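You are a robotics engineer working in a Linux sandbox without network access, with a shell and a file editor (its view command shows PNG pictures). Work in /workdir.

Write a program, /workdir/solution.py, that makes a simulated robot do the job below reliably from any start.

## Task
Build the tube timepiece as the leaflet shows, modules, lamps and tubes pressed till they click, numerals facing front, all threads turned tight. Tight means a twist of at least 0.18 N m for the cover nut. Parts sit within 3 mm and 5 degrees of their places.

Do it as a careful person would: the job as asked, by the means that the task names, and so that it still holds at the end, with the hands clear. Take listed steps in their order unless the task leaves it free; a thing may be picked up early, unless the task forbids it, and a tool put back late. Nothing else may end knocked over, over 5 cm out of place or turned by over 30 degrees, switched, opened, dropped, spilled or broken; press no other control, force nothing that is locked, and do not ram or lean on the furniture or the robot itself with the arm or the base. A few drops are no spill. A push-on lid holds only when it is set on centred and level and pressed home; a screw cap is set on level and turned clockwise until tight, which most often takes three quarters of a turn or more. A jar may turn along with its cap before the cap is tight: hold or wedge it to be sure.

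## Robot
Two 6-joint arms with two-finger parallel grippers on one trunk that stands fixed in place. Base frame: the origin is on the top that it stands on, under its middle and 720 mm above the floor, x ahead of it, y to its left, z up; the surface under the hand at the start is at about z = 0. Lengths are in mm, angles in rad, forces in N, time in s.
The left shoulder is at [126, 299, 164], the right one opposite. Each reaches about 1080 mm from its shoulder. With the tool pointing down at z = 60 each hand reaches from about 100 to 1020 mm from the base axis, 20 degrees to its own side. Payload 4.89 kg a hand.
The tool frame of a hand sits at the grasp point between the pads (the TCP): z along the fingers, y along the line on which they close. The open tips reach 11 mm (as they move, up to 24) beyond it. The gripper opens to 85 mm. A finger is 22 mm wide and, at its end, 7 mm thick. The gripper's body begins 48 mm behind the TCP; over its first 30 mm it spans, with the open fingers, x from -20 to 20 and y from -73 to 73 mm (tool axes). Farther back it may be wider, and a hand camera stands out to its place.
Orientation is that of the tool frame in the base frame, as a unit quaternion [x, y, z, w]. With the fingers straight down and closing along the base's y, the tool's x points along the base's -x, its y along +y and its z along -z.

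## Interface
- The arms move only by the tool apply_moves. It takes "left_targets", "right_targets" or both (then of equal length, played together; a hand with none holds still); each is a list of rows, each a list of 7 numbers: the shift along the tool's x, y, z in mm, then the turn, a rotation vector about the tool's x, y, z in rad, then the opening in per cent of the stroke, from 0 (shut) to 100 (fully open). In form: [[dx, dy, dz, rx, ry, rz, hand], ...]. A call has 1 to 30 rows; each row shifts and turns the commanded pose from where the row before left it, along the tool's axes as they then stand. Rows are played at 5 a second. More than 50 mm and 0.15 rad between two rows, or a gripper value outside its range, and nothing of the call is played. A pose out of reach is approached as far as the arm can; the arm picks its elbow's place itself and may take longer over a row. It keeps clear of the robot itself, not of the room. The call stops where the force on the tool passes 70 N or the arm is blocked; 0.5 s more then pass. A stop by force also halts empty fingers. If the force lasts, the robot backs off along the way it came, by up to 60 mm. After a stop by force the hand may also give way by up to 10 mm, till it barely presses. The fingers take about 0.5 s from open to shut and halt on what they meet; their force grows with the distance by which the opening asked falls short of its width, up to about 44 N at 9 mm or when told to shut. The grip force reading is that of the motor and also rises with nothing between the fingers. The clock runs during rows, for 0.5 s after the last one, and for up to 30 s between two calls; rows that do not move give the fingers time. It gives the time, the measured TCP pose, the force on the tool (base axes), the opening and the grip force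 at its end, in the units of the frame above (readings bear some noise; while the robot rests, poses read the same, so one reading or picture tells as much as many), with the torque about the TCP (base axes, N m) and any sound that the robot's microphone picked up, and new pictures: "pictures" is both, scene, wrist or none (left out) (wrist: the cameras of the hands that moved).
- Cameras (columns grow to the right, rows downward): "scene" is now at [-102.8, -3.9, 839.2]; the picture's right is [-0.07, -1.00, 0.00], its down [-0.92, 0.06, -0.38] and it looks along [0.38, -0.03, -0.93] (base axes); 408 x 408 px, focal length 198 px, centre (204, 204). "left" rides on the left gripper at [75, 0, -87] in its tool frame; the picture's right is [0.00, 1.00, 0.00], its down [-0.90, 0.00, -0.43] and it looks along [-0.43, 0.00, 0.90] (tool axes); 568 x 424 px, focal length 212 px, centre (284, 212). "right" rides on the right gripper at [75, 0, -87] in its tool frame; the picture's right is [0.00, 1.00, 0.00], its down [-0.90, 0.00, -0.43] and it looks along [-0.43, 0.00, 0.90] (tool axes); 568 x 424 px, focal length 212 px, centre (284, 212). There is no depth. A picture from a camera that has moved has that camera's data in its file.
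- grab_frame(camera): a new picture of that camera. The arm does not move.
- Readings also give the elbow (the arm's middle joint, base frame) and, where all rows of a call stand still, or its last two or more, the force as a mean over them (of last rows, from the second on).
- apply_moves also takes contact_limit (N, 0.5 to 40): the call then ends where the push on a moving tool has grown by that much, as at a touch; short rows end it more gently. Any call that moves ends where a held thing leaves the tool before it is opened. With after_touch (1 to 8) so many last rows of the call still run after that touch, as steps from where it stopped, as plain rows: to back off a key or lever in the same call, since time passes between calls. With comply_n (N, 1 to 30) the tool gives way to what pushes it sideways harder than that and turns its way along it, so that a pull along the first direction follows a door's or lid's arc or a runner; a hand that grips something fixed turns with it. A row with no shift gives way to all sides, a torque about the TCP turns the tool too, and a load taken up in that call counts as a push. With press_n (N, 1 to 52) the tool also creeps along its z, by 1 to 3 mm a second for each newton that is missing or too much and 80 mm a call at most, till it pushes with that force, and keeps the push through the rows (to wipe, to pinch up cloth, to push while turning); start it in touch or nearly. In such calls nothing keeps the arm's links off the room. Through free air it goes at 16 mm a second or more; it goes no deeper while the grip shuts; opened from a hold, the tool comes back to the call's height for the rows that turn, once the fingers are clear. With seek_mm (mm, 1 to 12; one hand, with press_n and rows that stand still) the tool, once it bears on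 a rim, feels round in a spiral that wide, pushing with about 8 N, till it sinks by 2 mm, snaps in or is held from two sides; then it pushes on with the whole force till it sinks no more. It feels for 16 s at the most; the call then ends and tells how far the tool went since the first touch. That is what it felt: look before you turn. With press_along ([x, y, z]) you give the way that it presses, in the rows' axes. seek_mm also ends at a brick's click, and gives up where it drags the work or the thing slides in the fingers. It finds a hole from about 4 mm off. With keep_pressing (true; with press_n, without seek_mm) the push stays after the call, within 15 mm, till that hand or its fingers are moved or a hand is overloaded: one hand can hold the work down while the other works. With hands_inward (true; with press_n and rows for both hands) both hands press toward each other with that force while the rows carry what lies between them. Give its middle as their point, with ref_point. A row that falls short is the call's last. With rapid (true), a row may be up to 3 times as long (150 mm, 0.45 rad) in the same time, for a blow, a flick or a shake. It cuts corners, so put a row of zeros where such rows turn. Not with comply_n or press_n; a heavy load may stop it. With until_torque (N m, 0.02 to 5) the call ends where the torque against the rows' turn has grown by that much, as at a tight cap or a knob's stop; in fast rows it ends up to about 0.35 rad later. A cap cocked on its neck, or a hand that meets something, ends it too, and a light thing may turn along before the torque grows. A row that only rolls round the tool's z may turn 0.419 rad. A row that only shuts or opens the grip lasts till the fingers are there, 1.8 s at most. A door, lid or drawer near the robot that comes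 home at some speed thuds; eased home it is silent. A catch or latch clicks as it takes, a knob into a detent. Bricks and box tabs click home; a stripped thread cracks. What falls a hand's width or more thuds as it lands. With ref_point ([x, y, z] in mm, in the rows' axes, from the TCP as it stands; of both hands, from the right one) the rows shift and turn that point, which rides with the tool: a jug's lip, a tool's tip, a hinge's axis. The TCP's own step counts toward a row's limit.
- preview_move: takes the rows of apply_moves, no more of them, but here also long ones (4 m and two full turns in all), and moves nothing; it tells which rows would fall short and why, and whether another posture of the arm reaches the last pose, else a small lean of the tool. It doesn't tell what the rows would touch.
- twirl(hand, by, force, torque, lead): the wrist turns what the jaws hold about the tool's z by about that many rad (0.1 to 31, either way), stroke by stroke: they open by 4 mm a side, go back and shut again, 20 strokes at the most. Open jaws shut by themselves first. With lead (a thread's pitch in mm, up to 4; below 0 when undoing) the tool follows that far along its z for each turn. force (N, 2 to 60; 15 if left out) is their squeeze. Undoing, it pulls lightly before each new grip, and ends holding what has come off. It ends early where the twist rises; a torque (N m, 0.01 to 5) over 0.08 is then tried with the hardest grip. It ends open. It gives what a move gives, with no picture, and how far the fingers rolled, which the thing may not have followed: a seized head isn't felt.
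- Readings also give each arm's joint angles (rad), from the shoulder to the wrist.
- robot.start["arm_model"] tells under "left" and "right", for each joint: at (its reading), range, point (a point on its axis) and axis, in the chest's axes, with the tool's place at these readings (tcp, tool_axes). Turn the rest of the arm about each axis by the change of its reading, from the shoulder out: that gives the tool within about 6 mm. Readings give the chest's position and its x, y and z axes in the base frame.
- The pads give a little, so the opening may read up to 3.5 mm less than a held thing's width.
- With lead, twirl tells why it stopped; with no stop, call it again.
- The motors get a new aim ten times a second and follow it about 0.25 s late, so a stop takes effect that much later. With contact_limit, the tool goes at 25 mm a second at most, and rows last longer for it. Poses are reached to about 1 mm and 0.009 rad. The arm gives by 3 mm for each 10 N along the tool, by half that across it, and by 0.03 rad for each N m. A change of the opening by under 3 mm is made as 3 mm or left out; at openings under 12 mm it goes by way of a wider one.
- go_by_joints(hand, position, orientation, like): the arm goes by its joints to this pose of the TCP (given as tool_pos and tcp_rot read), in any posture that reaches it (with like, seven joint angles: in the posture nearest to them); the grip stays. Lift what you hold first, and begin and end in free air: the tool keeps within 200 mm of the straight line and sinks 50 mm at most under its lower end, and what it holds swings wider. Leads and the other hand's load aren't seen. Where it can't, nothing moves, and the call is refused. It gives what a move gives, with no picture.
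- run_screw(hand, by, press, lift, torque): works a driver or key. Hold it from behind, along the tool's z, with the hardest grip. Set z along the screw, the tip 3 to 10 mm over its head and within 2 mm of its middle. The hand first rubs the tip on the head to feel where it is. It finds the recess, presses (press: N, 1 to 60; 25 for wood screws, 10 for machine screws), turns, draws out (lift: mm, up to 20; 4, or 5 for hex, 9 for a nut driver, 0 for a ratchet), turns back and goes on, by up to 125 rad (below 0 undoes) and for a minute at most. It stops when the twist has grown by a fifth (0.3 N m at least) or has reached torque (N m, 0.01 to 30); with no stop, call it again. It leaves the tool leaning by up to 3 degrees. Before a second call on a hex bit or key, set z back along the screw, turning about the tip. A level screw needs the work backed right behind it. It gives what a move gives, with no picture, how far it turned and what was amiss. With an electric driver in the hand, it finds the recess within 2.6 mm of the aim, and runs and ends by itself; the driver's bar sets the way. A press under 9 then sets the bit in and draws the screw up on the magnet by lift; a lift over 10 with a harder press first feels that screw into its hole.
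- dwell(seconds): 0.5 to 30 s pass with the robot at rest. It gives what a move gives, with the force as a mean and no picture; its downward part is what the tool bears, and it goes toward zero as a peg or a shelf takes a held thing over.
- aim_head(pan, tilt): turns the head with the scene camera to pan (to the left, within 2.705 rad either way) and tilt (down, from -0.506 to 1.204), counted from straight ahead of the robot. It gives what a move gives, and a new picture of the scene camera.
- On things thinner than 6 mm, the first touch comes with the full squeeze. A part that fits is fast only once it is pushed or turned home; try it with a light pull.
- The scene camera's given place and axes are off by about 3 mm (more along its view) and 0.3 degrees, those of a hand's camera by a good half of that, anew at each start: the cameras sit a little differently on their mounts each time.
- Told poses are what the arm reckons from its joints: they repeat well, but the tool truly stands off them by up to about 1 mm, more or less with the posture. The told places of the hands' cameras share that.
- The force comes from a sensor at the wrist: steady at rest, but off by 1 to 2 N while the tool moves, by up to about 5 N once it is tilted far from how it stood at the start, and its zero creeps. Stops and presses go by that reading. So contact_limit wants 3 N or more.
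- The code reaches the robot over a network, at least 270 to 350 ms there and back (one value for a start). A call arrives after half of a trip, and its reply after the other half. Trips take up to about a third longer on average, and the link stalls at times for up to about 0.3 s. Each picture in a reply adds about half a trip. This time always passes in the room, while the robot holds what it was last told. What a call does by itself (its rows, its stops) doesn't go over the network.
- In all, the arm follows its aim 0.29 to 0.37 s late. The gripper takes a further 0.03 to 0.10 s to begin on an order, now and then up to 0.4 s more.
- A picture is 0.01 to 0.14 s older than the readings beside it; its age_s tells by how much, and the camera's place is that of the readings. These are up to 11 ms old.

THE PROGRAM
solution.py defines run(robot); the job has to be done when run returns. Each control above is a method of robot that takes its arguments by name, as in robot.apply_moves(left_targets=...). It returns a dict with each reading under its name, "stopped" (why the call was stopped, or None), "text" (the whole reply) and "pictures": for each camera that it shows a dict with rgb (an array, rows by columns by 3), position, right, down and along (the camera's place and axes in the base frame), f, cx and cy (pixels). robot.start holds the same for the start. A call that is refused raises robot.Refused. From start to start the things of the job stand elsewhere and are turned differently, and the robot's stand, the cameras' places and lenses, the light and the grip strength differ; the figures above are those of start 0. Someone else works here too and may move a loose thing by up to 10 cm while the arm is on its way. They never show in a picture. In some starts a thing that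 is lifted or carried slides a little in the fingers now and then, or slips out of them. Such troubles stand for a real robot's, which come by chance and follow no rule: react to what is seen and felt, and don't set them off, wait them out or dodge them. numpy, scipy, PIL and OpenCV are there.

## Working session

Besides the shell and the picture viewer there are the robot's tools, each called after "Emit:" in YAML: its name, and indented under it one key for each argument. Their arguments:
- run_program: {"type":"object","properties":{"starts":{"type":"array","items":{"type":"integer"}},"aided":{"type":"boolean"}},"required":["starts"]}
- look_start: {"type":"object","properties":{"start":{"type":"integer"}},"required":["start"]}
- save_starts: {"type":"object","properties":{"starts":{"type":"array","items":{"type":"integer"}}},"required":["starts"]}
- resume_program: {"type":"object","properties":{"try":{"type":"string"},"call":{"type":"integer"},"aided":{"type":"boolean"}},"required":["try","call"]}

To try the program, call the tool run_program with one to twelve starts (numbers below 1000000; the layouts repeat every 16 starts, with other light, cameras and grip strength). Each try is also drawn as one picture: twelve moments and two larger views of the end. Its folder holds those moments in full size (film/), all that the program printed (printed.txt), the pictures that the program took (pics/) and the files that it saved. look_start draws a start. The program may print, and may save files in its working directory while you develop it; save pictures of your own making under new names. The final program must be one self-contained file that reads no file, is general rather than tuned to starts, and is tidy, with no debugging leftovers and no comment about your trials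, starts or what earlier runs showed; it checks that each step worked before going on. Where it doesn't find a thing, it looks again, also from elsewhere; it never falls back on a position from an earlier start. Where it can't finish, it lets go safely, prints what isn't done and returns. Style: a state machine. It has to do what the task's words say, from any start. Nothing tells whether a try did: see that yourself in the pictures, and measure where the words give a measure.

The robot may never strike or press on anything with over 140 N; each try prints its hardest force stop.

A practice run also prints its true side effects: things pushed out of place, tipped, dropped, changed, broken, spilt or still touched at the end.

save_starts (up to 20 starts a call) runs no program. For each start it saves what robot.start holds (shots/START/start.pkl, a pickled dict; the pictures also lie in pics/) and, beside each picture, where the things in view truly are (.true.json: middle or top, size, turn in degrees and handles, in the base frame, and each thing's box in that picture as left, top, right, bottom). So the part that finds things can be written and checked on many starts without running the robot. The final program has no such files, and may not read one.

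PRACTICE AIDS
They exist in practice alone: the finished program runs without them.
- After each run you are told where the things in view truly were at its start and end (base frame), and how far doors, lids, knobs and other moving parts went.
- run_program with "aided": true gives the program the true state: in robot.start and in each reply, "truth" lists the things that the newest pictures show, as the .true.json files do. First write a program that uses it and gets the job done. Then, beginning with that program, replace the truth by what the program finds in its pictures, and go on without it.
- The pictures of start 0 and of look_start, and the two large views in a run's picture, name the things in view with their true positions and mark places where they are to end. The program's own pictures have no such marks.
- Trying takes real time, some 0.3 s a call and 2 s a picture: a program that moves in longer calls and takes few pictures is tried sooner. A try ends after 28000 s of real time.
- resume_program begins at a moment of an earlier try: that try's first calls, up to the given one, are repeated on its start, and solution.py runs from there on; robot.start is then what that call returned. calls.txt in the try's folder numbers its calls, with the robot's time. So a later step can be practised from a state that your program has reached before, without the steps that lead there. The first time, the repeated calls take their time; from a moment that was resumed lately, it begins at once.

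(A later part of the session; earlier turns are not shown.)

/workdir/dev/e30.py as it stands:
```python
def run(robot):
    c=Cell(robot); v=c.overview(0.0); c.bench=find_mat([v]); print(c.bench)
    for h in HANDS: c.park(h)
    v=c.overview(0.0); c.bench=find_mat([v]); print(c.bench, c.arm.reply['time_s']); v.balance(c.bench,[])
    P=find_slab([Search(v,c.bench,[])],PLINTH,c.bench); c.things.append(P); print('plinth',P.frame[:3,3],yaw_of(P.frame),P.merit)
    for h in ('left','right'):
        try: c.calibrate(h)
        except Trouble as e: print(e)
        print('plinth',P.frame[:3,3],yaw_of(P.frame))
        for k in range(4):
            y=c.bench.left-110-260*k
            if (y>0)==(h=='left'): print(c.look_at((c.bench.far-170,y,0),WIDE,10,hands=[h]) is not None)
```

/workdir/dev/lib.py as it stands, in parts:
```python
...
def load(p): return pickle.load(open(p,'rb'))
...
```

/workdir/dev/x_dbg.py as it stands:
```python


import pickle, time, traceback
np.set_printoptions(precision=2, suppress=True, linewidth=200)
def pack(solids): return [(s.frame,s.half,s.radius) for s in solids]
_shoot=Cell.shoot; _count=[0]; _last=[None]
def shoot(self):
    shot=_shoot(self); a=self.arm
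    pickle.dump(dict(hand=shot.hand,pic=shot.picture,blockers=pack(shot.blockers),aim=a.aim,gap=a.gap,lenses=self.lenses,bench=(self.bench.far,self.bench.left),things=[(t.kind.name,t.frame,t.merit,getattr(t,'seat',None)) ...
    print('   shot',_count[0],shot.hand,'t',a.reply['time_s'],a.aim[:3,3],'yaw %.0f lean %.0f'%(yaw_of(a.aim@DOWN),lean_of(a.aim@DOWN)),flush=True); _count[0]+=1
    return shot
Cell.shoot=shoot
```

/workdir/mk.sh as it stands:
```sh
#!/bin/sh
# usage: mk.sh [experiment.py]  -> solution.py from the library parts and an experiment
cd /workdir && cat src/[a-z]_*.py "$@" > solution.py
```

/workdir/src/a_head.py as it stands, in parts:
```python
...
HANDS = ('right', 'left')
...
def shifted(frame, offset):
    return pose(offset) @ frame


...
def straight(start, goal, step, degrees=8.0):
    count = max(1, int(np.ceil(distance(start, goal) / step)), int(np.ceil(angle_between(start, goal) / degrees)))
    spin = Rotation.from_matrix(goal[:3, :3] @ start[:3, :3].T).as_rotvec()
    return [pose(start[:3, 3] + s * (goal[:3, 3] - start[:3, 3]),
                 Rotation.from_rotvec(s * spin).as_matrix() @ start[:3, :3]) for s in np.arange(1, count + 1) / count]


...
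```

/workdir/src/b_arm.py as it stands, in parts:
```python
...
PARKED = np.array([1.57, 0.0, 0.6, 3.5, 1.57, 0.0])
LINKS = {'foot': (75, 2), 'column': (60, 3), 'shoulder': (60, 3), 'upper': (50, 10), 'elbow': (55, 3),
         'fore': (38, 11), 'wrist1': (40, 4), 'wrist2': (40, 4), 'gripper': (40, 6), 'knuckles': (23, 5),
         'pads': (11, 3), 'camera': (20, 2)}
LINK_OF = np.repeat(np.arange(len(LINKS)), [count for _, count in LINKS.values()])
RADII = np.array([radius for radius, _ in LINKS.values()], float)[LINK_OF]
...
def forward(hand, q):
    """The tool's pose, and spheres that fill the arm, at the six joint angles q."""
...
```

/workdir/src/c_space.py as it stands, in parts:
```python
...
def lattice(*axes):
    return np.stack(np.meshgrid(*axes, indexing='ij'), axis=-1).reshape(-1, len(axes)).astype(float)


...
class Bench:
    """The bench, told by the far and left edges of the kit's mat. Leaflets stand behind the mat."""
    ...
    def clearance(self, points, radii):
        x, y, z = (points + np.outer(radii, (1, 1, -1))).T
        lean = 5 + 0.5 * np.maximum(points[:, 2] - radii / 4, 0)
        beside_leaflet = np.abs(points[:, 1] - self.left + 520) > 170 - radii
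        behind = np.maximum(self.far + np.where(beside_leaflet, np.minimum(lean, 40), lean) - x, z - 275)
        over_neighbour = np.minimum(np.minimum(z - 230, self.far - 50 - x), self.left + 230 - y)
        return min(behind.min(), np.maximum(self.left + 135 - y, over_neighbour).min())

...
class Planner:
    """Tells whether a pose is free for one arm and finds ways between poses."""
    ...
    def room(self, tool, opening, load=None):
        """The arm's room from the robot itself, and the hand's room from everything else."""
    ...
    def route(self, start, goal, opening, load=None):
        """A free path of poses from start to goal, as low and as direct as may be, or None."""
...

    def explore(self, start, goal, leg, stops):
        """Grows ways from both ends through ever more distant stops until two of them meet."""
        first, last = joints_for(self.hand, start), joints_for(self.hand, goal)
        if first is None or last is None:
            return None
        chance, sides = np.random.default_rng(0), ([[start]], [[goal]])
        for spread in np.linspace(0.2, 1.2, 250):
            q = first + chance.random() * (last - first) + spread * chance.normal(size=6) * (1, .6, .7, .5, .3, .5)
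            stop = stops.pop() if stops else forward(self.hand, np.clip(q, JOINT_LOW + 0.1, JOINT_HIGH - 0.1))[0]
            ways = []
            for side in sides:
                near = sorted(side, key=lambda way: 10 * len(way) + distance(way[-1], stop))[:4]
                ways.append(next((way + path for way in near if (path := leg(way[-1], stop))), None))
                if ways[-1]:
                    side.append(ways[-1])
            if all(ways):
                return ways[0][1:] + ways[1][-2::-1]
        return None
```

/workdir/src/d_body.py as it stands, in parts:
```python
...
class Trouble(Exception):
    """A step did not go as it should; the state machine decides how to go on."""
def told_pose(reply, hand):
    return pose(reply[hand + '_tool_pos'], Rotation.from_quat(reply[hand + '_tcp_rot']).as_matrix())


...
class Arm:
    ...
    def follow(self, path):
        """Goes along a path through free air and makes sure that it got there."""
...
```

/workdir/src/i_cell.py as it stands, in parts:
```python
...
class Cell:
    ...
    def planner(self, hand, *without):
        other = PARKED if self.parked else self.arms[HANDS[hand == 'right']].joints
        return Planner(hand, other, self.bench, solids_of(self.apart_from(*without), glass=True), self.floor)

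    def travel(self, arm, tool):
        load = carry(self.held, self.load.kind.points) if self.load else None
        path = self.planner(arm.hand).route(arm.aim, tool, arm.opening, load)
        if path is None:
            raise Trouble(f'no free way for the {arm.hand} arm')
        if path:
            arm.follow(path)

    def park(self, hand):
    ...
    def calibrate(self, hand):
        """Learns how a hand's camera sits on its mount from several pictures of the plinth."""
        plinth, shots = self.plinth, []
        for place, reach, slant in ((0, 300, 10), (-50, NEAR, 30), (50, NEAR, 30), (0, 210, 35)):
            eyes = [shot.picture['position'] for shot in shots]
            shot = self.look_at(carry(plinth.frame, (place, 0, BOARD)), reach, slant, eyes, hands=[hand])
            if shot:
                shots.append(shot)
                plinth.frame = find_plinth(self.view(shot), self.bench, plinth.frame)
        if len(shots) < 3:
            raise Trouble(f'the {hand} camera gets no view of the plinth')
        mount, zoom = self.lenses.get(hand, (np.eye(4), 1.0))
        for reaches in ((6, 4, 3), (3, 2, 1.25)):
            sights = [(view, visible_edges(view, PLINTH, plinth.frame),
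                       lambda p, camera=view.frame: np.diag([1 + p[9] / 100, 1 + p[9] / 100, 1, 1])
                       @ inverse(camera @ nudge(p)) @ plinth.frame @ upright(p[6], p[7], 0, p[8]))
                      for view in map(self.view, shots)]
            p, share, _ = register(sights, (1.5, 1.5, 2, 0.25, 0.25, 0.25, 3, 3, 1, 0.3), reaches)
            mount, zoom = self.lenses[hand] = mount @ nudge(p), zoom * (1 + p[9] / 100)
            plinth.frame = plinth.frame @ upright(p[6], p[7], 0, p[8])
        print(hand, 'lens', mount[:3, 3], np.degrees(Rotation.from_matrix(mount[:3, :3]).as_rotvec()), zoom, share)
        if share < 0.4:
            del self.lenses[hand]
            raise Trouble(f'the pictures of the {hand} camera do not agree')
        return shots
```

Emit:
run_program:
  starts: [16,17,18,19,20,21,22,23]

```text
start 16: the program ran to its end; ended at 111 s after 46 calls; force stops 0; side effects: none; picture: runs/034_start16/film.png
truly, at the start (base frame, mm): clock plinth middle [188.0, 87.0, 26.0], turned -124.0 degrees; cover spacer middle [312.0, -278.0, 6.0], turned 169.0 degrees; cover spacer middle [289.0, -324.0, 6.0], turned -17.0 degrees; clock cover middle [374.0, 40.0, 14.0], turned -92.0 degrees; supply module middle [257.0, -478.0, 10.0], turned 91.0 degrees; controller module middle [405.0, -255.0, 16.0], turned -92.0 degrees; timekeeper module middle [408.0, -178.0, 16.0], turned -92.0 degrees; cover nut middle [242.0, -156.0, 8.0], turned -41.0 degrees; cover nut middle [310.0, -215.0, 8.0], turned 75.0 degrees; digit tube middle [307.0, 423.0, 39.0], turned -91.0 degrees; digit tube middle [359.0, 422.0, 39.0], turned -56.0 degrees; digit tube middle [306.0, 373.0, 39.0], turned -111.0 degrees; digit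 tube middle [358.0, 372.0, 39.0], turned -81.0 degrees; digit tube middle [305.0, 323.0, 39.0], turned -131.0 degrees; digit tube middle [357.0, 322.0, 39.0], turned -76.0 degrees; dot lamp middle [304.0, 273.0, 29.0], turned -91.0 degrees
truly, at the end (base frame, mm): clock plinth middle [188.0, 87.0, 26.0], turned -124.0 degrees; cover spacer middle [312.0, -278.0, 6.0], turned 169.0 degrees; cover spacer middle [289.0, -324.0, 6.0], turned -17.0 degrees; clock cover middle [374.0, 40.0, 14.0], turned -92.0 degrees; supply module middle [257.0, -478.0, 10.0], turned 91.0 degrees; controller module middle [405.0, -255.0, 16.0], turned -92.0 degrees; timekeeper module middle [408.0, -178.0, 16.0], turned -92.0 degrees; cover nut middle [242.0, -156.0, 8.0], turned -41.0 degrees; cover nut middle [310.0, -215.0, 8.0], turned 75.0 degrees; digit tube middle [307.0, 423.0, 39.0], turned -91.0 degrees; digit tube middle [359.0, 422.0, 39.0], turned -56.0 degrees; digit tube middle [306.0, 373.0, 39.0], turned -111.0 degrees; digit tube middle [358.0, 372.0, 39.0], turned -81.0 degrees; digit tube middle [305.0, 323.0, 39.0], turned -131.0 degrees; digit tube middle [357.0, 322.0, 39.0], turned -76.0 degrees; dot lamp middle [304.0, 273.0, 29.0], turned -91.0 degrees
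Bench(far=434.0, left=476.0)
Bench(far=434.0, left=476.0) 10.2
plinth [183.  86.   0.] -123.00000000000001 0.5286134211521505
   shot 0 left t 31.4 [166.  76. 233.] yaw -150 lean 2
   shot 1 left t 35.2 [252. 147. 115.] yaw -150 lean 15
   shot 2 left t 40.5 [198.  24. 115.] yaw 150 lean 15
   shot 3 left t 48.8 [157. 102. 124.] yaw -30 lean 8
left lens [-2.24  2.16 -6.08] [ 0.33 -0.11  0.14] 1.0019655826453704 0.8475888073030363
plinth [187.53  87.56  -0.  ] -124.20221344177644
   shot 4 left t 54.8 [277. 359. 235.] yaw -30 lean 2
True
   shot 5 left t 59.4 [277.  99. 235.] yaw -30 lean 2
True
   shot 6 right t 83.7 [205.  78. 233.] yaw -30 lean 2
   shot 7 right t 88.6 [223. 151. 121.] yaw -105 lean 3
   shot 8 right t 96.1 [149.  24. 121.] yaw 60 lean 3
   shot 9 right t 101.1 [212.  65. 124.] yaw 135 lean 8
right lens [ 0.47 -2.12 -0.8 ] [-0.14 -0.32  0.32] 1.0035171808660512 0.8416253716551041
plinth [187.72  87.27   0.  ] -124.30567235155387
   shot 10 right t 106.1 [ 264. -139.  235.] yaw 90 lean 2
True
   shot 11 right t 110.7 [ 271. -401.  235.] yaw 60 lean 2
True

start 17: the program crashed; ended at 12 s after 3 calls; force stops 0; side effects: none; picture: runs/034_start17/film.png
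truly, at the start (base frame, mm): clock plinth middle [186.0, -1.0, 26.0], turned 123.0 degrees; clock cover middle [402.0, -30.0, 14.0], turned -90.0 degrees; controller module middle [332.0, -283.0, 16.0], turned -88.0 degrees; digit tube middle [353.0, 297.0, 39.0], turned -60.0 degrees; digit tube middle [370.0, 250.0, 39.0], turned -55.0 degrees; dot lamp middle [388.0, 203.0, 29.0], turned -70.0 degrees; leaflet middle [541.0, 345.0, 133.0], turned 90.0 degrees; leaflet middle [555.0, -100.0, 133.0], turned -88.0 degrees; hood nut middle [725.0, 114.0, 125.0], turned 90.0 degrees; hood nut middle [725.0, 246.0, 125.0], turned 90.0 degrees; inlet hood middle [725.0, 180.0, 127.0], turned 90.0 degrees; clogged cassette middle [725.0, -45.0, 10.0], turned 90.0 degrees; cover rest middle [402.0, -30.0, 6.0], turned -90.0 degrees; fleece cassette middle [725.0, 180.0, 100.0], turned 90.0 degrees; new cassette middle [725.0, 180.0, 80.0], turned 90.0 degrees; carbon cassette middle [725.0, 180.0, 60.0], turned 90.0 degrees
truly, at the end (base frame, mm): clock plinth middle [186.0, -1.0, 26.0], turned 123.0 degrees; clock cover middle [402.0, -30.0, 14.0], turned -90.0 degrees; supply module middle [268.0, -501.0, 10.0], turned 45.0 degrees; controller module middle [332.0, -283.0, 16.0], turned -88.0 degrees; digit tube middle [353.0, 297.0, 39.0], turned -60.0 degrees; digit tube middle [370.0, 250.0, 39.0], turned -55.0 degrees; dot lamp middle [388.0, 203.0, 29.0], turned -70.0 degrees; leaflet middle [541.0, 345.0, 133.0], turned 90.0 degrees; hood nut middle [725.0, 246.0, 125.0], turned 90.0 degrees; inlet hood middle [725.0, 180.0, 127.0], turned 90.0 degrees; fleece cassette middle [725.0, 180.0, 100.0], turned 90.0 degrees; new cassette middle [725.0, 180.0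, 80.0], turned 90.0 degrees; yellow scrap tray middle [725.0, 420.0, 13.0], turned 90.0 degrees; carbon cassette middle [725.0, 180.0, 60.0], turned 90.0 degrees; hood nut middle [725.0, 114.0, 125.0], turned 90.0 degrees; tube holder middle [337.0, 265.0, 7.0], turned -70.0 degrees
Bench(far=442.0, left=420.0)
Traceback (most recent call last):
  File "solution.py", line 1358, in run
    for h in HANDS: c.park(h)
                    ~~~~~~^^^
  File "solution.py", line 1255, in park
    self.travel(self.arms[hand], forward(hand, PARKED)[0])
    ~~~~~~~~~~~^^^^^^^^^^^^^^^^^^^^^^^^^^^^^^^^^^^^^^^^^^^
  File "solution.py", line 1249, in travel
    raise Trouble(f'no free way for the {arm.hand} arm')
<run_path>.Trouble: no free way for the left arm

start 18: the program ran to its end; ended at 126 s after 48 calls; force stops 0; side effects: none; picture: runs/034_start18/film.png
truly, at the start (base frame, mm): clock plinth middle [166.0, 194.0, 26.0], turned -34.0 degrees; cover spacer middle [275.0, 38.0, 6.0], turned 17.0 degrees; clock cover middle [369.0, 299.0, 14.0], turned -98.0 degrees; supply module middle [371.0, -239.0, 10.0], turned -2.0 degrees; controller module middle [385.0, -62.0, 16.0], turned -96.0 degrees; timekeeper module middle [393.0, 16.0, 16.0], turned -96.0 degrees; cover nut middle [265.0, -6.0, 8.0], turned 139.0 degrees; cover nut middle [338.0, 91.0, 8.0], turned 15.0 degrees; digit tube middle [241.0, 574.0, 39.0], turned -90.0 degrees; digit tube middle [293.0, 574.0, 39.0], turned -55.0 degrees; digit tube middle [241.0, 524.0, 39.0], turned -110.0 degrees; digit tube middle [293.0, 524.0, 39.0], turned -80.0 degrees; digit tube middle [241.0, 474.0, 39.0], turned -130.0 degrees; digit tube middle [293.0, 474.0, 39.0], turned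 -75.0 degrees; dot lamp middle [241.0, 424.0, 29.0], turned -90.0 degrees; dot lamp middle [293.0, 424.0, 29.0], turned -90.0 degrees
truly, at the end (base frame, mm): clock plinth middle [166.0, 194.0, 26.0], turned -34.0 degrees; cover spacer middle [197.0, -188.0, 6.0], turned -64.0 degrees; cover spacer middle [275.0, 38.0, 6.0], turned 17.0 degrees; clock cover middle [369.0, 299.0, 14.0], turned -98.0 degrees; supply module middle [371.0, -239.0, 10.0], turned -2.0 degrees; controller module middle [385.0, -62.0, 16.0], turned -96.0 degrees; timekeeper module middle [393.0, 16.0, 16.0], turned -96.0 degrees; cover nut middle [265.0, -6.0, 8.0], turned 139.0 degrees; cover nut middle [338.0, 91.0, 8.0], turned 15.0 degrees; digit tube middle [241.0, 574.0, 39.0], turned -90.0 degrees; digit tube middle [293.0, 574.0, 39.0], turned -55.0 degrees; digit tube middle [241.0, 524.0, 39.0], turned -110.0 degrees; digit tube middle [293.0, 524.0, 39.0], turned -80.0 degrees; digit tube middle [241.0, 474.0, 39.0], turned -130.0 degrees; digit tube middle [293.0, 474.0, 39.0], turned -75.0 degrees; module holder middle [386.0, -59.0, 7.0], turned -96.0 degrees
Bench(far=438.0, left=672.0)
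Bench(far=438.0, left=672.0) 11.7
plinth [162. 192.   0.] -33.0 0.6194841415911594
   shot 0 left t 41.2 [157. 173. 233.] yaw -105 lean 2
   shot 1 left t 47.7 [102. 216. 121.] yaw 15 lean 3
   shot 2 left t 52.1 [197. 146. 121.] yaw 60 lean 3
   shot 3 left t 63.2 [200. 186. 124.] yaw 165 lean 8
left lens [1.08 0.33 0.8 ] [ 0.18 -0.09  0.12] 0.9966524638163723 0.7597894736842106
plinth [166.24 194.52   0.  ] -34.20416826081154
   shot 4 left t 71.6 [281. 555. 235.] yaw -30 lean 2
True
   shot 5 left t 75.8 [281. 295. 235.] yaw -30 lean 2
True
   shot 6 left t 80.7 [281.  35. 235.] yaw -30 lean 2
True
   shot 7 right t 103.5 [183. 185. 233.] yaw -30 lean 2
   shot 8 right t 107.4 [ 86. 233. 115.] yaw -15 lean 15
   shot 9 right t 113.5 [208. 144. 121.] yaw 90 lean 3
   shot 10 right t 119.1 [198. 194. 124.] yaw 180 lean 8
right lens [-4.55  0.02 -0.6 ] [ 0.1   0.54 -0.27] 1.001538987584368 0.8356592376588211
plinth [166.18 193.12   0.  ] -33.71000648806696
   shot 11 right t 125.3 [ 268. -203.  235.] yaw 90 lean 2
True

start 19: the program ran to its end; ended at 116 s after 46 calls; force stops 0; side effects: none; picture: runs/034_start19/film.png
truly, at the start (base frame, mm): clock plinth middle [220.0, 118.0, 26.0], turned 112.0 degrees; cover spacer middle [210.0, -385.0, 6.0], turned 172.0 degrees; cover spacer middle [263.0, -60.0, 6.0], turned -37.0 degrees; clock cover middle [384.0, 94.0, 14.0], turned -98.0 degrees; supply module middle [405.0, -288.0, 17.0], turned -90.0 degrees; controller module middle [405.0, -218.0, 16.0], turned -90.0 degrees; timekeeper module middle [405.0, -140.0, 16.0], turned -90.0 degrees; cover nut middle [268.0, -101.0, 8.0], turned -23.0 degrees; cover nut middle [351.0, -192.0, 8.0], turned 67.0 degrees; digit tube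 middle [294.0, 445.0, 39.0], turned -74.0 degrees; digit tube middle [343.0, 460.0, 39.0], turned -39.0 degrees; digit tube middle [308.0, 397.0, 39.0], turned -94.0 degrees; digit tube middle [358.0, 412.0, 39.0], turned -64.0 degrees; digit tube middle [322.0, 349.0, 39.0], turned -114.0 degrees; digit tube middle [372.0, 364.0, 39.0], turned -59.0 degrees; dot lamp middle [336.0, 302.0, 29.0], turned -74.0 degrees
truly, at the end (base frame, mm): clock plinth middle [220.0, 118.0, 26.0], turned 112.0 degrees; cover spacer middle [210.0, -385.0, 6.0], turned 172.0 degrees; cover spacer middle [263.0, -60.0, 6.0], turned -37.0 degrees; clock cover middle [384.0, 94.0, 14.0], turned -98.0 degrees; supply module middle [405.0, -288.0, 17.0], turned -90.0 degrees; controller module middle [405.0, -218.0, 16.0], turned -90.0 degrees; timekeeper module middle [405.0, -140.0, 16.0], turned -90.0 degrees; cover nut middle [268.0, -101.0, 8.0], turned -23.0 degrees; cover nut middle [351.0, -192.0, 8.0], turned 67.0 degrees; digit tube middle [294.0, 445.0, 39.0], turned -74.0 degrees; digit tube middle [343.0, 460.0, 39.0], turned -39.0 degrees; digit tube middle [308.0, 397.0, 39.0], turned -94.0 degrees; digit tube middle [322.0, 349.0, 39.0], turned -114.0 degrees; digit tube middle [372.0, 364.0, 39.0], turned -59.0 degrees; dot lamp middle [336.0, 302.0, 29.0], turned -74.0 degrees; dot lamp middle [386.0, 316.0, 29.0], turned -74.0 degrees
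Bench(far=438.0, left=528.0)
Bench(far=438.0, left=524.0) 10.1
plinth [213. 119.   0.] 111.00000000000001 0.48026031320755175
   shot 0 left t 31.8 [199. 105. 233.] yaw -135 lean 2
   shot 1 left t 37.0 [257.  62. 121.] yaw 150 lean 3
   shot 2 left t 45.1 [180. 179. 121.] yaw -30 lean 3
   shot 3 left t 50.1 [192. 100. 124.] yaw 30 lean 8
left lens [-0.77 -3.81  0.97] [-0.38  0.42 -0.37] 1.001692579996179 0.8400167084377611
plinth [220.25 119.31   0.  ] 112.58551755008348
   shot 4 left t 56.2 [281. 421. 235.] yaw 30 lean 2
True
   shot 5 left t 61.1 [281. 161. 235.] yaw 30 lean 2
True
   shot 6 right t 85.3 [237. 109. 233.] yaw -30 lean 2
   shot 7 right t 91.3 [234.  52. 121.] yaw 75 lean 3
   shot 8 right t 96.9 [241. 153. 115.] yaw 165 lean 15
   shot 9 right t 104.1 [171. 102. 115.] yaw 15 lean 20
right lens [-0.28  1.35  0.94] [ 0.07 -0.2  -0.11] 1.0067624449993522 0.8240480961923847
plinth [221.22 117.93   0.  ] 112.44156276947643
   shot 10 right t 110.0 [ 275. -119.  235.] yaw -60 lean 2
True
   shot 11 right t 114.8 [ 275. -379.  235.] yaw -60 lean 2
True

start 20: the program ran to its end; ended at 117 s after 46 calls; force stops 0; side effects: none; picture: runs/034_start20/film.png
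truly, at the start (base frame, mm): clock plinth middle [184.0, 4.0, 26.0], turned 60.0 degrees; clock cover middle [386.0, 38.0, 14.0], turned -96.0 degrees; supply module middle [404.0, -346.0, 17.0], turned -90.0 degrees; controller module middle [404.0, -276.0, 16.0], turned -90.0 degrees; timekeeper module middle [404.0, -198.0, 16.0], turned -90.0 degrees; digit tube middle [310.0, 377.0, 39.0], turned -112.0 degrees; digit tube middle [358.0, 358.0, 39.0], turned -77.0 degrees; digit tube middle [292.0, 331.0, 39.0], turned -132.0 degrees; digit tube middle [340.0, 312.0, 39.0], turned -102.0 degrees; digit tube middle [273.0, 284.0, 39.0], turned -152.0 degrees; digit tube middle [322.0, 265.0, 39.0], turned -97.0 degrees; dot lamp middle [255.0, 238.0, 29.0], turned -112.0 degrees; dot lamp middle [308.0, 186.0, 6.0], turned -100.0 degrees; leaflet middle [554.0, -49.0, 133.0], turned -94.0 degrees; leaflet middle [541.0, 395.0, 133.0], turned 90.0 degrees; tube holder middle [307.0, 298.0, 7.0], turned -112.0 degrees
truly, at the end (base frame, mm): clock plinth middle [184.0, 4.0, 26.0], turned 60.0 degrees; cover spacer middle [298.0, -177.0, 6.0], turned -66.0 degrees; cover spacer middle [259.0, -175.0, 6.0], turned -162.0 degrees; clock cover middle [386.0, 38.0, 14.0], turned -96.0 degrees; supply module middle [404.0, -346.0, 17.0], turned -90.0 degrees; controller module middle [404.0, -276.0, 16.0], turned -90.0 degrees; timekeeper module middle [404.0, -198.0, 16.0], turned -90.0 degrees; cover nut middle [334.0, -294.0, 8.0], turned -115.0 degrees; cover nut middle [245.0, -251.0, 8.0], turned -48.0 degrees; digit tube middle [310.0, 377.0, 39.0], turned -112.0 degrees; digit tube middle [292.0, 331.0, 39.0], turned -132.0 degrees; digit tube middle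 [340.0, 312.0, 39.0], turned -102.0 degrees; digit tube middle [273.0, 284.0, 39.0], turned -152.0 degrees; digit tube middle [322.0, 265.0, 39.0], turned -97.0 degrees; dot lamp middle [255.0, 238.0, 29.0], turned -112.0 degrees; dot lamp middle [308.0, 186.0, 6.0], turned -100.0 degrees
Bench(far=438.0, left=472.0)
Bench(far=438.0, left=476.0) 11.7
plinth [183.   5.   0.] 59.99999999999999 0.5918202931120181
   shot 0 left t 35.7 [166.  -5. 233.] yaw -150 lean 2
   shot 1 left t 42.6 [138. -35. 121.] yaw -15 lean 3
   shot 2 left t 46.8 [183.  77. 115.] yaw -45 lean 15
   shot 3 left t 53.6 [188. -32. 124.] yaw 90 lean 8
left lens [-0.79 -1.51  1.36] [0.06 0.01 0.16] 1.001617346505006 0.8371469800041229
plinth [185.4   3.4   0. ] 59.79499803934549
   shot 4 left t 60.8 [254. 362. 235.] yaw -165 lean 2
True
   shot 5 left t 66.2 [264. 120. 235.] yaw 105 lean 2
True
   shot 6 right t 90.4 [168.  13. 233.] yaw 150 lean 2
   shot 7 right t 96.0 [149. -59. 121.] yaw 60 lean 3
   shot 8 right t 101.6 [193.  59. 121.] yaw -30 lean 3
   shot 9 right t 105.8 [131.   1. 115.] yaw 0 lean 20
right lens [ 0.83 -1.17  2.24] [-0.09  0.04 -0.03] 1.0048300460852282 0.8575038880248833
plinth [184.99   3.06   0.  ] 59.93112015810648
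   shot 10 right t 111.2 [ 283. -154.  235.] yaw 0 lean 2
True
   shot 11 right t 116.0 [ 283. -414.  235.] yaw 0 lean 2
True

start 21: the program ran to its end; ended at 111 s after 46 calls; force stops 0; side effects: none; picture: runs/034_start21/film.png
truly, at the start (base frame, mm): clock plinth middle [130.0, -135.0, 26.0], turned 7.0 degrees; clock cover middle [402.0, 20.0, 14.0], turned -90.0 degrees; supply module middle [335.0, -345.0, 17.0], turned -114.0 degrees; controller module middle [364.0, -281.0, 16.0], turned -114.0 degrees; timekeeper module middle [396.0, -210.0, 16.0], turned -114.0 degrees; digit tube middle [256.0, 310.0, 39.0], turned -98.0 degrees; digit tube middle [308.0, 302.0, 39.0], turned -63.0 degrees; digit tube middle [300.0, 253.0, 39.0], turned -88.0 degrees; leaflet middle [541.0, 395.0, 133.0], turned 90.0 degrees; leaflet middle [551.0, -46.0, 133.0], turned -87.0 degrees; hood nut middle [725.0, 296.0, 125.0], turned 90.0 degrees; inlet hood middle [725.0, 230.0, 127.0], turned 90.0 degrees; fleece cassette middle [725.0, 230.0, 100.0], turned 90.0 degrees; new cassette middle [725.0, 230.0, 80.0], turned 90.0 degrees; yellow scrap tray middle [725.0, 470.0, 13.0], turned 90.0 degrees; hood nut middle [725.0, 164.0, 125.0], turned 90.0 degrees
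truly, at the end (base frame, mm): clock plinth middle [130.0, -135.0, 26.0], turned 7.0 degrees; cover spacer middle [254.0, -12.0, 6.0], turned 118.0 degrees; clock cover middle [402.0, 20.0, 14.0], turned -90.0 degrees; supply module middle [335.0, -345.0, 17.0], turned -114.0 degrees; controller module middle [364.0, -281.0, 16.0], turned -114.0 degrees; timekeeper module middle [396.0, -210.0, 16.0], turned -114.0 degrees; cover nut middle [208.0, 80.0, 8.0], turned -76.0 degrees; cover nut middle [267.0, -430.0, 8.0], turned -86.0 degrees; digit tube middle [256.0, 310.0, 39.0], turned -98.0 degrees; digit tube middle [308.0, 302.0, 39.0], turned -63.0 degrees; digit tube middle [249.0, 260.0, 39.0], turned -118.0 degrees; digit tube middle [300.0, 253.0, 39.0], turned -88.0 degrees; digit tube middle [242.0, 211.0, 39.0], turned -138.0 degrees; digit tube middle [293.0, 203.0, 39.0], turned -83.0 degrees; dot lamp middle [234.0, 161.0, 29.0], turned -98.0 degrees; dot lamp middle [286.0, 154.0, 29.0], turned -98.0 degrees
Bench(far=442.0, left=468.0)
Bench(far=442.0, left=468.0) 10.9
plinth [ 129. -138.    0.] 6.000000000000001 0.6173876066337314
   shot 0 left t 37.8 [ 110. -143.  233.] yaw -165 lean 2
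   shot 1 left t 43.4 [  69. -123.  121.] yaw -60 lean 3
   shot 2 left t 47.2 [180. -87. 115.] yaw -90 lean 15
   shot 3 left t 53.6 [ 106. -159.  124.] yaw 45 lean 8
left lens [-0.4   0.37  0.32] [ 0.11 -0.18  0.07] 1.0060054135181695 0.816089570806552
plinth [ 129.29 -135.19    0.  ] 6.488168244431342
   shot 4 left t 61.5 [282. 368. 235.] yaw 45 lean 2
True
   shot 5 left t 65.9 [282. 108. 235.] yaw 45 lean 2
True
   shot 6 right t 84.3 [ 115. -121.  233.] yaw 135 lean 2
   shot 7 right t 89.5 [  64. -157.  121.] yaw 45 lean 3
   shot 8 right t 96.0 [ 179. -107.  121.] yaw -90 lean 3
   shot 9 right t 100.0 [ 106. -110.  124.] yaw -45 lean 8
right lens [-0.85 -0.41 -3.79] [-0.26  0.17 -0.21] 1.0056312137008248 0.8436356242374949
plinth [ 129.69 -134.86    0.  ] 6.810058572410441
   shot 10 right t 105.5 [ 265. -175.  235.] yaw -120 lean 2
True
   shot 11 right t 110.2 [ 282. -432.  235.] yaw -45 lean 2
True

start 22: the program crashed; ended at 12 s after 3 calls; force stops 0; side effects: none; picture: runs/034_start22/film.png
truly, at the start (base frame, mm): clock plinth middle [178.0, 46.0, 26.0], turned -105.0 degrees; cover spacer middle [278.0, -310.0, 6.0], turned 114.0 degrees; clock cover middle [330.0, 38.0, 14.0], turned -95.0 degrees; supply module middle [354.0, -325.0, 17.0], turned -93.0 degrees; controller module middle [357.0, -255.0, 16.0], turned -93.0 degrees; timekeeper module middle [360.0, -177.0, 16.0], turned -93.0 degrees; cover nut middle [272.0, -222.0, 8.0], turned -80.0 degrees; cover nut middle [203.0, -191.0, 8.0], turned 1.0 degrees; digit tube middle [223.0, 408.0, 39.0], turned -90.0 degrees; digit tube middle [275.0, 408.0, 39.0], turned -55.0 degrees; digit tube middle [223.0, 358.0, 39.0], turned -110.0 degrees; digit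 tube middle [275.0, 358.0, 39.0], turned -80.0 degrees; digit tube middle [223.0, 308.0, 39.0], turned -130.0 degrees; digit tube middle [275.0, 308.0, 39.0], turned -75.0 degrees; leaflet middle [494.0, -43.0, 133.0], turned -90.0 degrees; hood nut middle [675.0, 164.0, 125.0], turned 90.0 degrees
truly, at the end (base frame, mm): clock plinth middle [178.0, 46.0, 26.0], turned -105.0 degrees; clock cover middle [330.0, 38.0, 14.0], turned -95.0 degrees; supply module middle [354.0, -325.0, 17.0], turned -93.0 degrees; controller module middle [357.0, -255.0, 16.0], turned -93.0 degrees; timekeeper module middle [360.0, -177.0, 16.0], turned -93.0 degrees; cover nut middle [272.0, -222.0, 8.0], turned -80.0 degrees; cover nut middle [203.0, -191.0, 8.0], turned 1.0 degrees; digit tube middle [223.0, 408.0, 39.0], turned -90.0 degrees; digit tube middle [275.0, 408.0, 39.0], turned -55.0 degrees; digit tube middle [223.0, 358.0, 39.0], turned -110.0 degrees; digit tube middle [275.0, 358.0, 39.0], turned -80.0 degrees; digit tube middle [223.0, 308.0, 39.0], turned -130.0 degrees; digit tube middle [275.0, 308.0, 39.0], turned -75.0 degrees
Bench(far=390.0, left=476.0)
Traceback (most recent call last):
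  File "solution.py", line 1358, in run
    for h in HANDS: c.park(h)
                    ~~~~~~^^^
  File "solution.py", line 1255, in park
    self.travel(self.arms[hand], forward(hand, PARKED)[0])
    ~~~~~~~~~~~^^^^^^^^^^^^^^^^^^^^^^^^^^^^^^^^^^^^^^^^^^^
  File "solution.py", line 1249, in travel
    raise Trouble(f'no free way for the {arm.hand} arm')
<run_path>.Trouble: no free way for the left arm

start 23: the program crashed; ended at 12 s after 3 calls; force stops 0; side effects: none; picture: runs/034_start23/film.png
truly, at the start (base frame, mm): clock plinth middle [201.0, 44.0, 26.0], turned -40.0 degrees; cover spacer middle [308.0, -205.0, 6.0], turned 135.0 degrees; clock cover middle [398.0, 58.0, 14.0], turned -90.0 degrees; supply module middle [387.0, -346.0, 17.0], turned -83.0 degrees; controller module middle [379.0, -277.0, 16.0], turned -83.0 degrees; timekeeper module middle [371.0, -199.0, 16.0], turned -83.0 degrees; digit tube middle [342.0, 384.0, 39.0], turned -98.0 degrees; digit tube middle [394.0, 377.0, 39.0], turned -63.0 degrees; digit tube middle [335.0, 334.0, 39.0], turned -118.0 degrees; digit tube middle [387.0, 327.0, 39.0], turned -88.0 degrees; digit tube middle [328.0, 285.0, 39.0], turned -138.0 degrees; digit tube middle [380.0, 278.0, 39.0], turned -83.0 degrees; dot lamp middle [321.0, 235.0, 29.0], turned -98.0 degrees; dot lamp middle [373.0, 228.0, 29.0], turned -98.0 degrees; leaflet middle [541.0, 395.0, 133.0], turned 90.0 degrees; leaflet middle [553.0, -45.0, 133.0], turned -88.0 degrees
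truly, at the end (base frame, mm): clock plinth middle [201.0, 44.0, 26.0], turned -40.0 degrees; clock cover middle [398.0, 58.0, 14.0], turned -90.0 degrees; supply module middle [387.0, -346.0, 17.0], turned -83.0 degrees; controller module middle [379.0, -277.0, 16.0], turned -83.0 degrees; digit tube middle [342.0, 384.0, 39.0], turned -98.0 degrees; digit tube middle [394.0, 377.0, 39.0], turned -63.0 degrees; digit tube middle [335.0, 334.0, 39.0], turned -118.0 degrees; digit tube middle [387.0, 327.0, 39.0], turned -88.0 degrees; digit tube middle [380.0, 278.0, 39.0], turned -83.0 degrees; dot lamp middle [373.0, 228.0, 29.0], turned -98.0 degrees; leaflet middle [541.0, 395.0, 133.0], turned 90.0 degrees; yellow scrap tray middle [725.0, 470.0, 13.0], turned 90.0 degrees; tube holder middle [357.0, 306.0, 7.0], turned -98.0 degrees; inlet hood middle [725.0, 230.0, 127.0], turned 90.0 degrees; fleece cassette middle [725.0, 230.0, 100.0], turned 90.0 degrees; new cassette middle [725.0, 230.0, 80.0], turned 90.0 degrees
Bench(far=442.0, left=476.0)
Traceback (most recent call last):
  File "solution.py", line 1358, in run
    for h in HANDS: c.park(h)
                    ~~~~~~^^^
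  File "solution.py", line 1255, in park
    self.travel(self.arms[hand], forward(hand, PARKED)[0])
    ~~~~~~~~~~~^^^^^^^^^^^^^^^^^^^^^^^^^^^^^^^^^^^^^^^^^^^
  File "solution.py", line 1249, in travel
    raise Trouble(f'no free way for the {arm.hand} arm')
<run_path>.Trouble: no free way for the left arm
```

```bash
cd /workdir && cat > dev/k1.py <<'E'
exec(open('/workdir/dev/lib.py').read())
import time
B={0:(440,470),1:(442,420),2:(438,676),3:(440,520),4:(438,470),5:(438,470),6:(390,474),7:(438,472),8:(385,424),9:(440,472),10:(390,922),11:(438,470),12:(440,472),13:(440,472),14:(440,472),15:(390,422)}
for s in range(16):
    st=load(f'shots/{s}/start.pkl'); b=Bench(*B[s]); J={h:np.delete(st[h+'_joint angles'],2) for h in HANDS}; out=[]
    for h,o in (('right',J['left']),('left',PARKED)):
        P=Planner(h,o,b,[],75); T=told_pose(st,h); t0=time.time(); r=P.route(T,forward(h,PARKED)[0],85)
        sp=forward(h,J[h])[1]; w=[b.clearance(sp[i:i+1],RADII[i:i+1]) for i in range(len(sp))]
        out.append('%s %s room %s %s worst %s %s %.1fs'%(h,T[:3,3].round(),np.round(P.room(T,85)),r and len(r),list(LINKS)[LINK_OF[np.argmin(w)]],sp[np.argmin(w)].round(),time.time()-t0))
    print(s,' | '.join(out))
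E
python dev/k1.py
```

```text
0 right [468.  83. 265.] room [54.  1.] 52 worst knuckles [468. 133. 315.] 0.8s | left [440. 475. 335.] room [54. 39.] 37 worst pads [440. 457. 326.] 0.1s
1 right [554. -89. 316.] room [54. 34.] 39 worst pads [555. -72. 306.] 0.2s | left [575. 535. 264.] room [ 54. -74.] None worst fore [428. 602. 505.] 1.7s
2 right [386.  41. 343.] room [54. 81.] 34 worst knuckles [386.  -9. 393.] 0.2s | left [204. 788. 354.] room [54. 44.] 59 worst knuckles [205. 839. 404.] 1.7s
3 right [473.  37. 311.] room [ 54. 110.] 33 worst pads [474.  55. 300.] 0.2s | left [163. 677. 252.] room [54. -0.] 61 worst knuckles [163. 727. 301.] 3.5s
4 right [558. -61. 322.] room [54. 29.] 39 worst pads [557. -43. 311.] 0.2s | left [372. 419. 270.] room [54. 66.] 38 worst gripper [372. 419. 355.] 0.1s
5 right [468. -77. 353.] room [ 54. 134.] 32 worst pads [468. -95. 343.] 0.0s | left [635. 317. 274.] room [ 54. -22.] None worst pads [636. 299. 265.] 1.6s
6 right [474.  19. 292.] room [54. 49.] 39 worst pads [474.   1. 282.] 0.2s | left [308. 784. 362.] room [  54. -154.] None worst knuckles [308. 834. 411.] 1.7s
7 right [474.  14. 268.] room [54. 85.] 39 worst pads [474.  -4. 258.] 0.2s | left [382. 411. 263.] room [54. 56.] 38 worst gripper [382. 411. 348.] 0.1s
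8 right [ 450. -470.  322.] room [54. 26.] 38 worst pads [ 450. -452.  312.] 0.1s | left [467. 492. 295.] room [ 54. -21.] None worst fore [318. 555. 537.] 1.6s
9 right [ 536. -167.  325.] room [54. 55.] 38 worst pads [ 535. -149.  316.] 0.1s | left [534. 358. 264.] room [ 54. -32.] None worst pads [534. 340. 254.] 1.7s
10 right [387.  32. 322.] room [54. 32.] 32 worst pads [387.  50. 311.] 0.2s | left [350. 892. 285.] room [54. 55.] 56 worst gripper [350. 892. 370.] 0.1s
11 right [388.  17. 329.] room [ 54. 202.] 32 worst pads [389.  -0. 320.] 0.2s | left [408. 535. 307.] room [54. -3.] 43 worst knuckles [408. 585. 357.] 0.1s
12 right [553.  96. 249.] room [ 54. -47.] None worst pads [552. 114. 239.] 2.6s | left [335. 451. 280.] room [54. 83.] 37 worst knuckles [335. 501. 330.] 0.1s
13 right [473.  42. 302.] room [ 54. 106.] 33 worst pads [473.  59. 292.] 0.2s | left [425. 534. 352.] room [54. -0.] 42 worst knuckles [425. 584. 402.] 0.1s
14 right [474.  24. 296.] room [ 54. 102.] 35 worst pads [474.   7. 286.] 0.2s | left [428. 553. 256.] room [ 54. -19.] 44 worst knuckles [427. 603. 306.] 0.1s
15 right [472. -51. 277.] room [54. 44.] 39 worst pads [472. -34. 267.] 0.2s | left [554. 451. 299.] room [ 54. -39.] None worst wrist1 [411. 557. 541.] 1.5s
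```

```bash
cd /workdir && python - <<'E'
p='src/c_space.py'; s=open(p).read()
s=s.replace('''    def explore(self, start, goal, leg, stops):''','''    def escape(self, start, opening, load=None):
        """The shortest straight way from a cramped pose to a free one on which the room never shrinks."""
        if min(self.room(start, opening, load)) < 0:
            for step in sorted(lattice(range(-320, 81, 40), range(-320, 321, 40), (40, 80, 120)), key=np.linalg.norm):
                if min(self.room(shifted(start, step), opening, load)) > 15:
                    path = straight(start, shifted(start, step), 25)
                    rooms = [min(*self.room(tool, opening, load), 15) for tool in [start, *path]]
                    if np.all(rooms > np.maximum.accumulate(rooms) - 3):
                        return path
        return []

    def explore(self, start, goal, leg, stops):''')
open(p,'w').write(s)
p='src/i_cell.py'; s=open(p).read()
s=s.replace('''        path = self.planner(arm.hand).route(arm.aim, tool, arm.opening, load)
        if path is None:
            raise Trouble(f'no free way for the {arm.hand} arm')
        if path:
            arm.follow(path)
''','''        planner = self.planner(arm.hand)
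        escape = planner.escape(arm.aim, arm.opening, load)
        path = planner.route([arm.aim, *escape][-1], tool, arm.opening, load)
        if path is None:
            raise Trouble(f'no free way for the {arm.hand} arm')
        arm.follow(escape + path)
''').replace("(1.5, 1.5, 2, 0.25, 0.25, 0.25, 3, 3, 1, 0.3)","(2, 2, 3.5, 0.25, 0.25, 0.25, 3, 3, 1, 0.3)")
open(p,'w').write(s)
p='dev/k1.py'; s=open(p).read()
s=s.replace("r=P.route(T,","e=P.escape(T,85); r=P.route([T,*e][-1],").replace("list(LINKS)[LINK_OF[np.argmin(w)]],sp[np.argmin(w)].round()","'',e and (e[-1]-T)[:3,3]")
open(p,'w').write(s)
p='dev/x_dbg.py'; s=open(p).read()
s=s.replace("def pack(","import builtins\n_log=open('log.txt','w')\ndef print(*a,**k): builtins.print(*a,file=_log,flush=True)\ndef pack(")
open(p,'w').write(s)
E
python dev/k1.py; ./mk.sh dev/x_dbg.py dev/e30.py
```

```text
0 right [468.  83. 265.] room [54.  1.] 52 worst  [] 0.7s | left [440. 475. 335.] room [54. 39.] 37 worst  [] 0.1s
1 right [554. -89. 316.] room [54. 34.] 39 worst  [] 0.2s | left [575. 535. 264.] room [ 54. -74.] 38 worst  [-120.  -80.   40.] 0.1s
2 right [386.  41. 343.] room [54. 81.] 34 worst  [] 0.2s | left [204. 788. 354.] room [54. 44.] 59 worst  [] 1.8s
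3 right [473.  37. 311.] room [ 54. 110.] 33 worst  [] 0.2s | left [163. 677. 252.] room [54. -0.] 51 worst  [  0. -40.  40.] 1.5s
4 right [558. -61. 322.] room [54. 29.] 39 worst  [] 0.2s | left [372. 419. 270.] room [54. 66.] 38 worst  [] 0.1s
5 right [468. -77. 353.] room [ 54. 134.] 32 worst  [] 0.0s | left [635. 317. 274.] room [ 54. -22.] 42 worst  [ 0.  0. 40.] 0.1s
6 right [474.  19. 292.] room [54. 49.] 39 worst  [] 0.2s | left [308. 784. 362.] room [  54. -154.] 59 worst  [ -40. -200.   40.] 1.2s
7 right [474.  14. 268.] room [54. 85.] 39 worst  [] 0.2s | left [382. 411. 263.] room [54. 56.] 38 worst  [] 0.1s
8 right [ 450. -470.  322.] room [54. 26.] 38 worst  [] 0.1s | left [467. 492. 295.] room [ 54. -21.] 42 worst  [-40. -40.  40.] 1.3s
9 right [ 536. -167.  325.] room [54. 55.] 38 worst  [] 0.1s | left [534. 358. 264.] room [ 54. -32.] 38 worst  [ 0.  0. 80.] 0.1s
10 right [387.  32. 322.] room [54. 32.] 32 worst  [] 0.2s | left [350. 892. 285.] room [54. 55.] 56 worst  [] 0.1s
11 right [388.  17. 329.] room [ 54. 202.] 32 worst  [] 0.2s | left [408. 535. 307.] room [54. -3.] 37 worst  [  0. -40.  40.] 0.1s
12 right [553.  96. 249.] room [ 54. -47.] 40 worst  [  0. -40.  40.] 0.2s | left [335. 451. 280.] room [54. 83.] 37 worst  [] 0.1s
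13 right [473.  42. 302.] room [ 54. 106.] 33 worst  [] 0.2s | left [425. 534. 352.] room [54. -0.] 37 worst  [  0. -40.  40.] 0.1s
14 right [474.  24. 296.] room [ 54. 102.] 35 worst  [] 0.2s | left [428. 553. 256.] room [ 54. -19.] 43 worst  [  0. -40.  40.] 0.1s
15 right [472. -51. 277.] room [54. 44.] 39 worst  [] 0.2s | left [554. 451. 299.] room [ 54. -39.] 38 worst  [  0. -80.  40.] 0.1s
```

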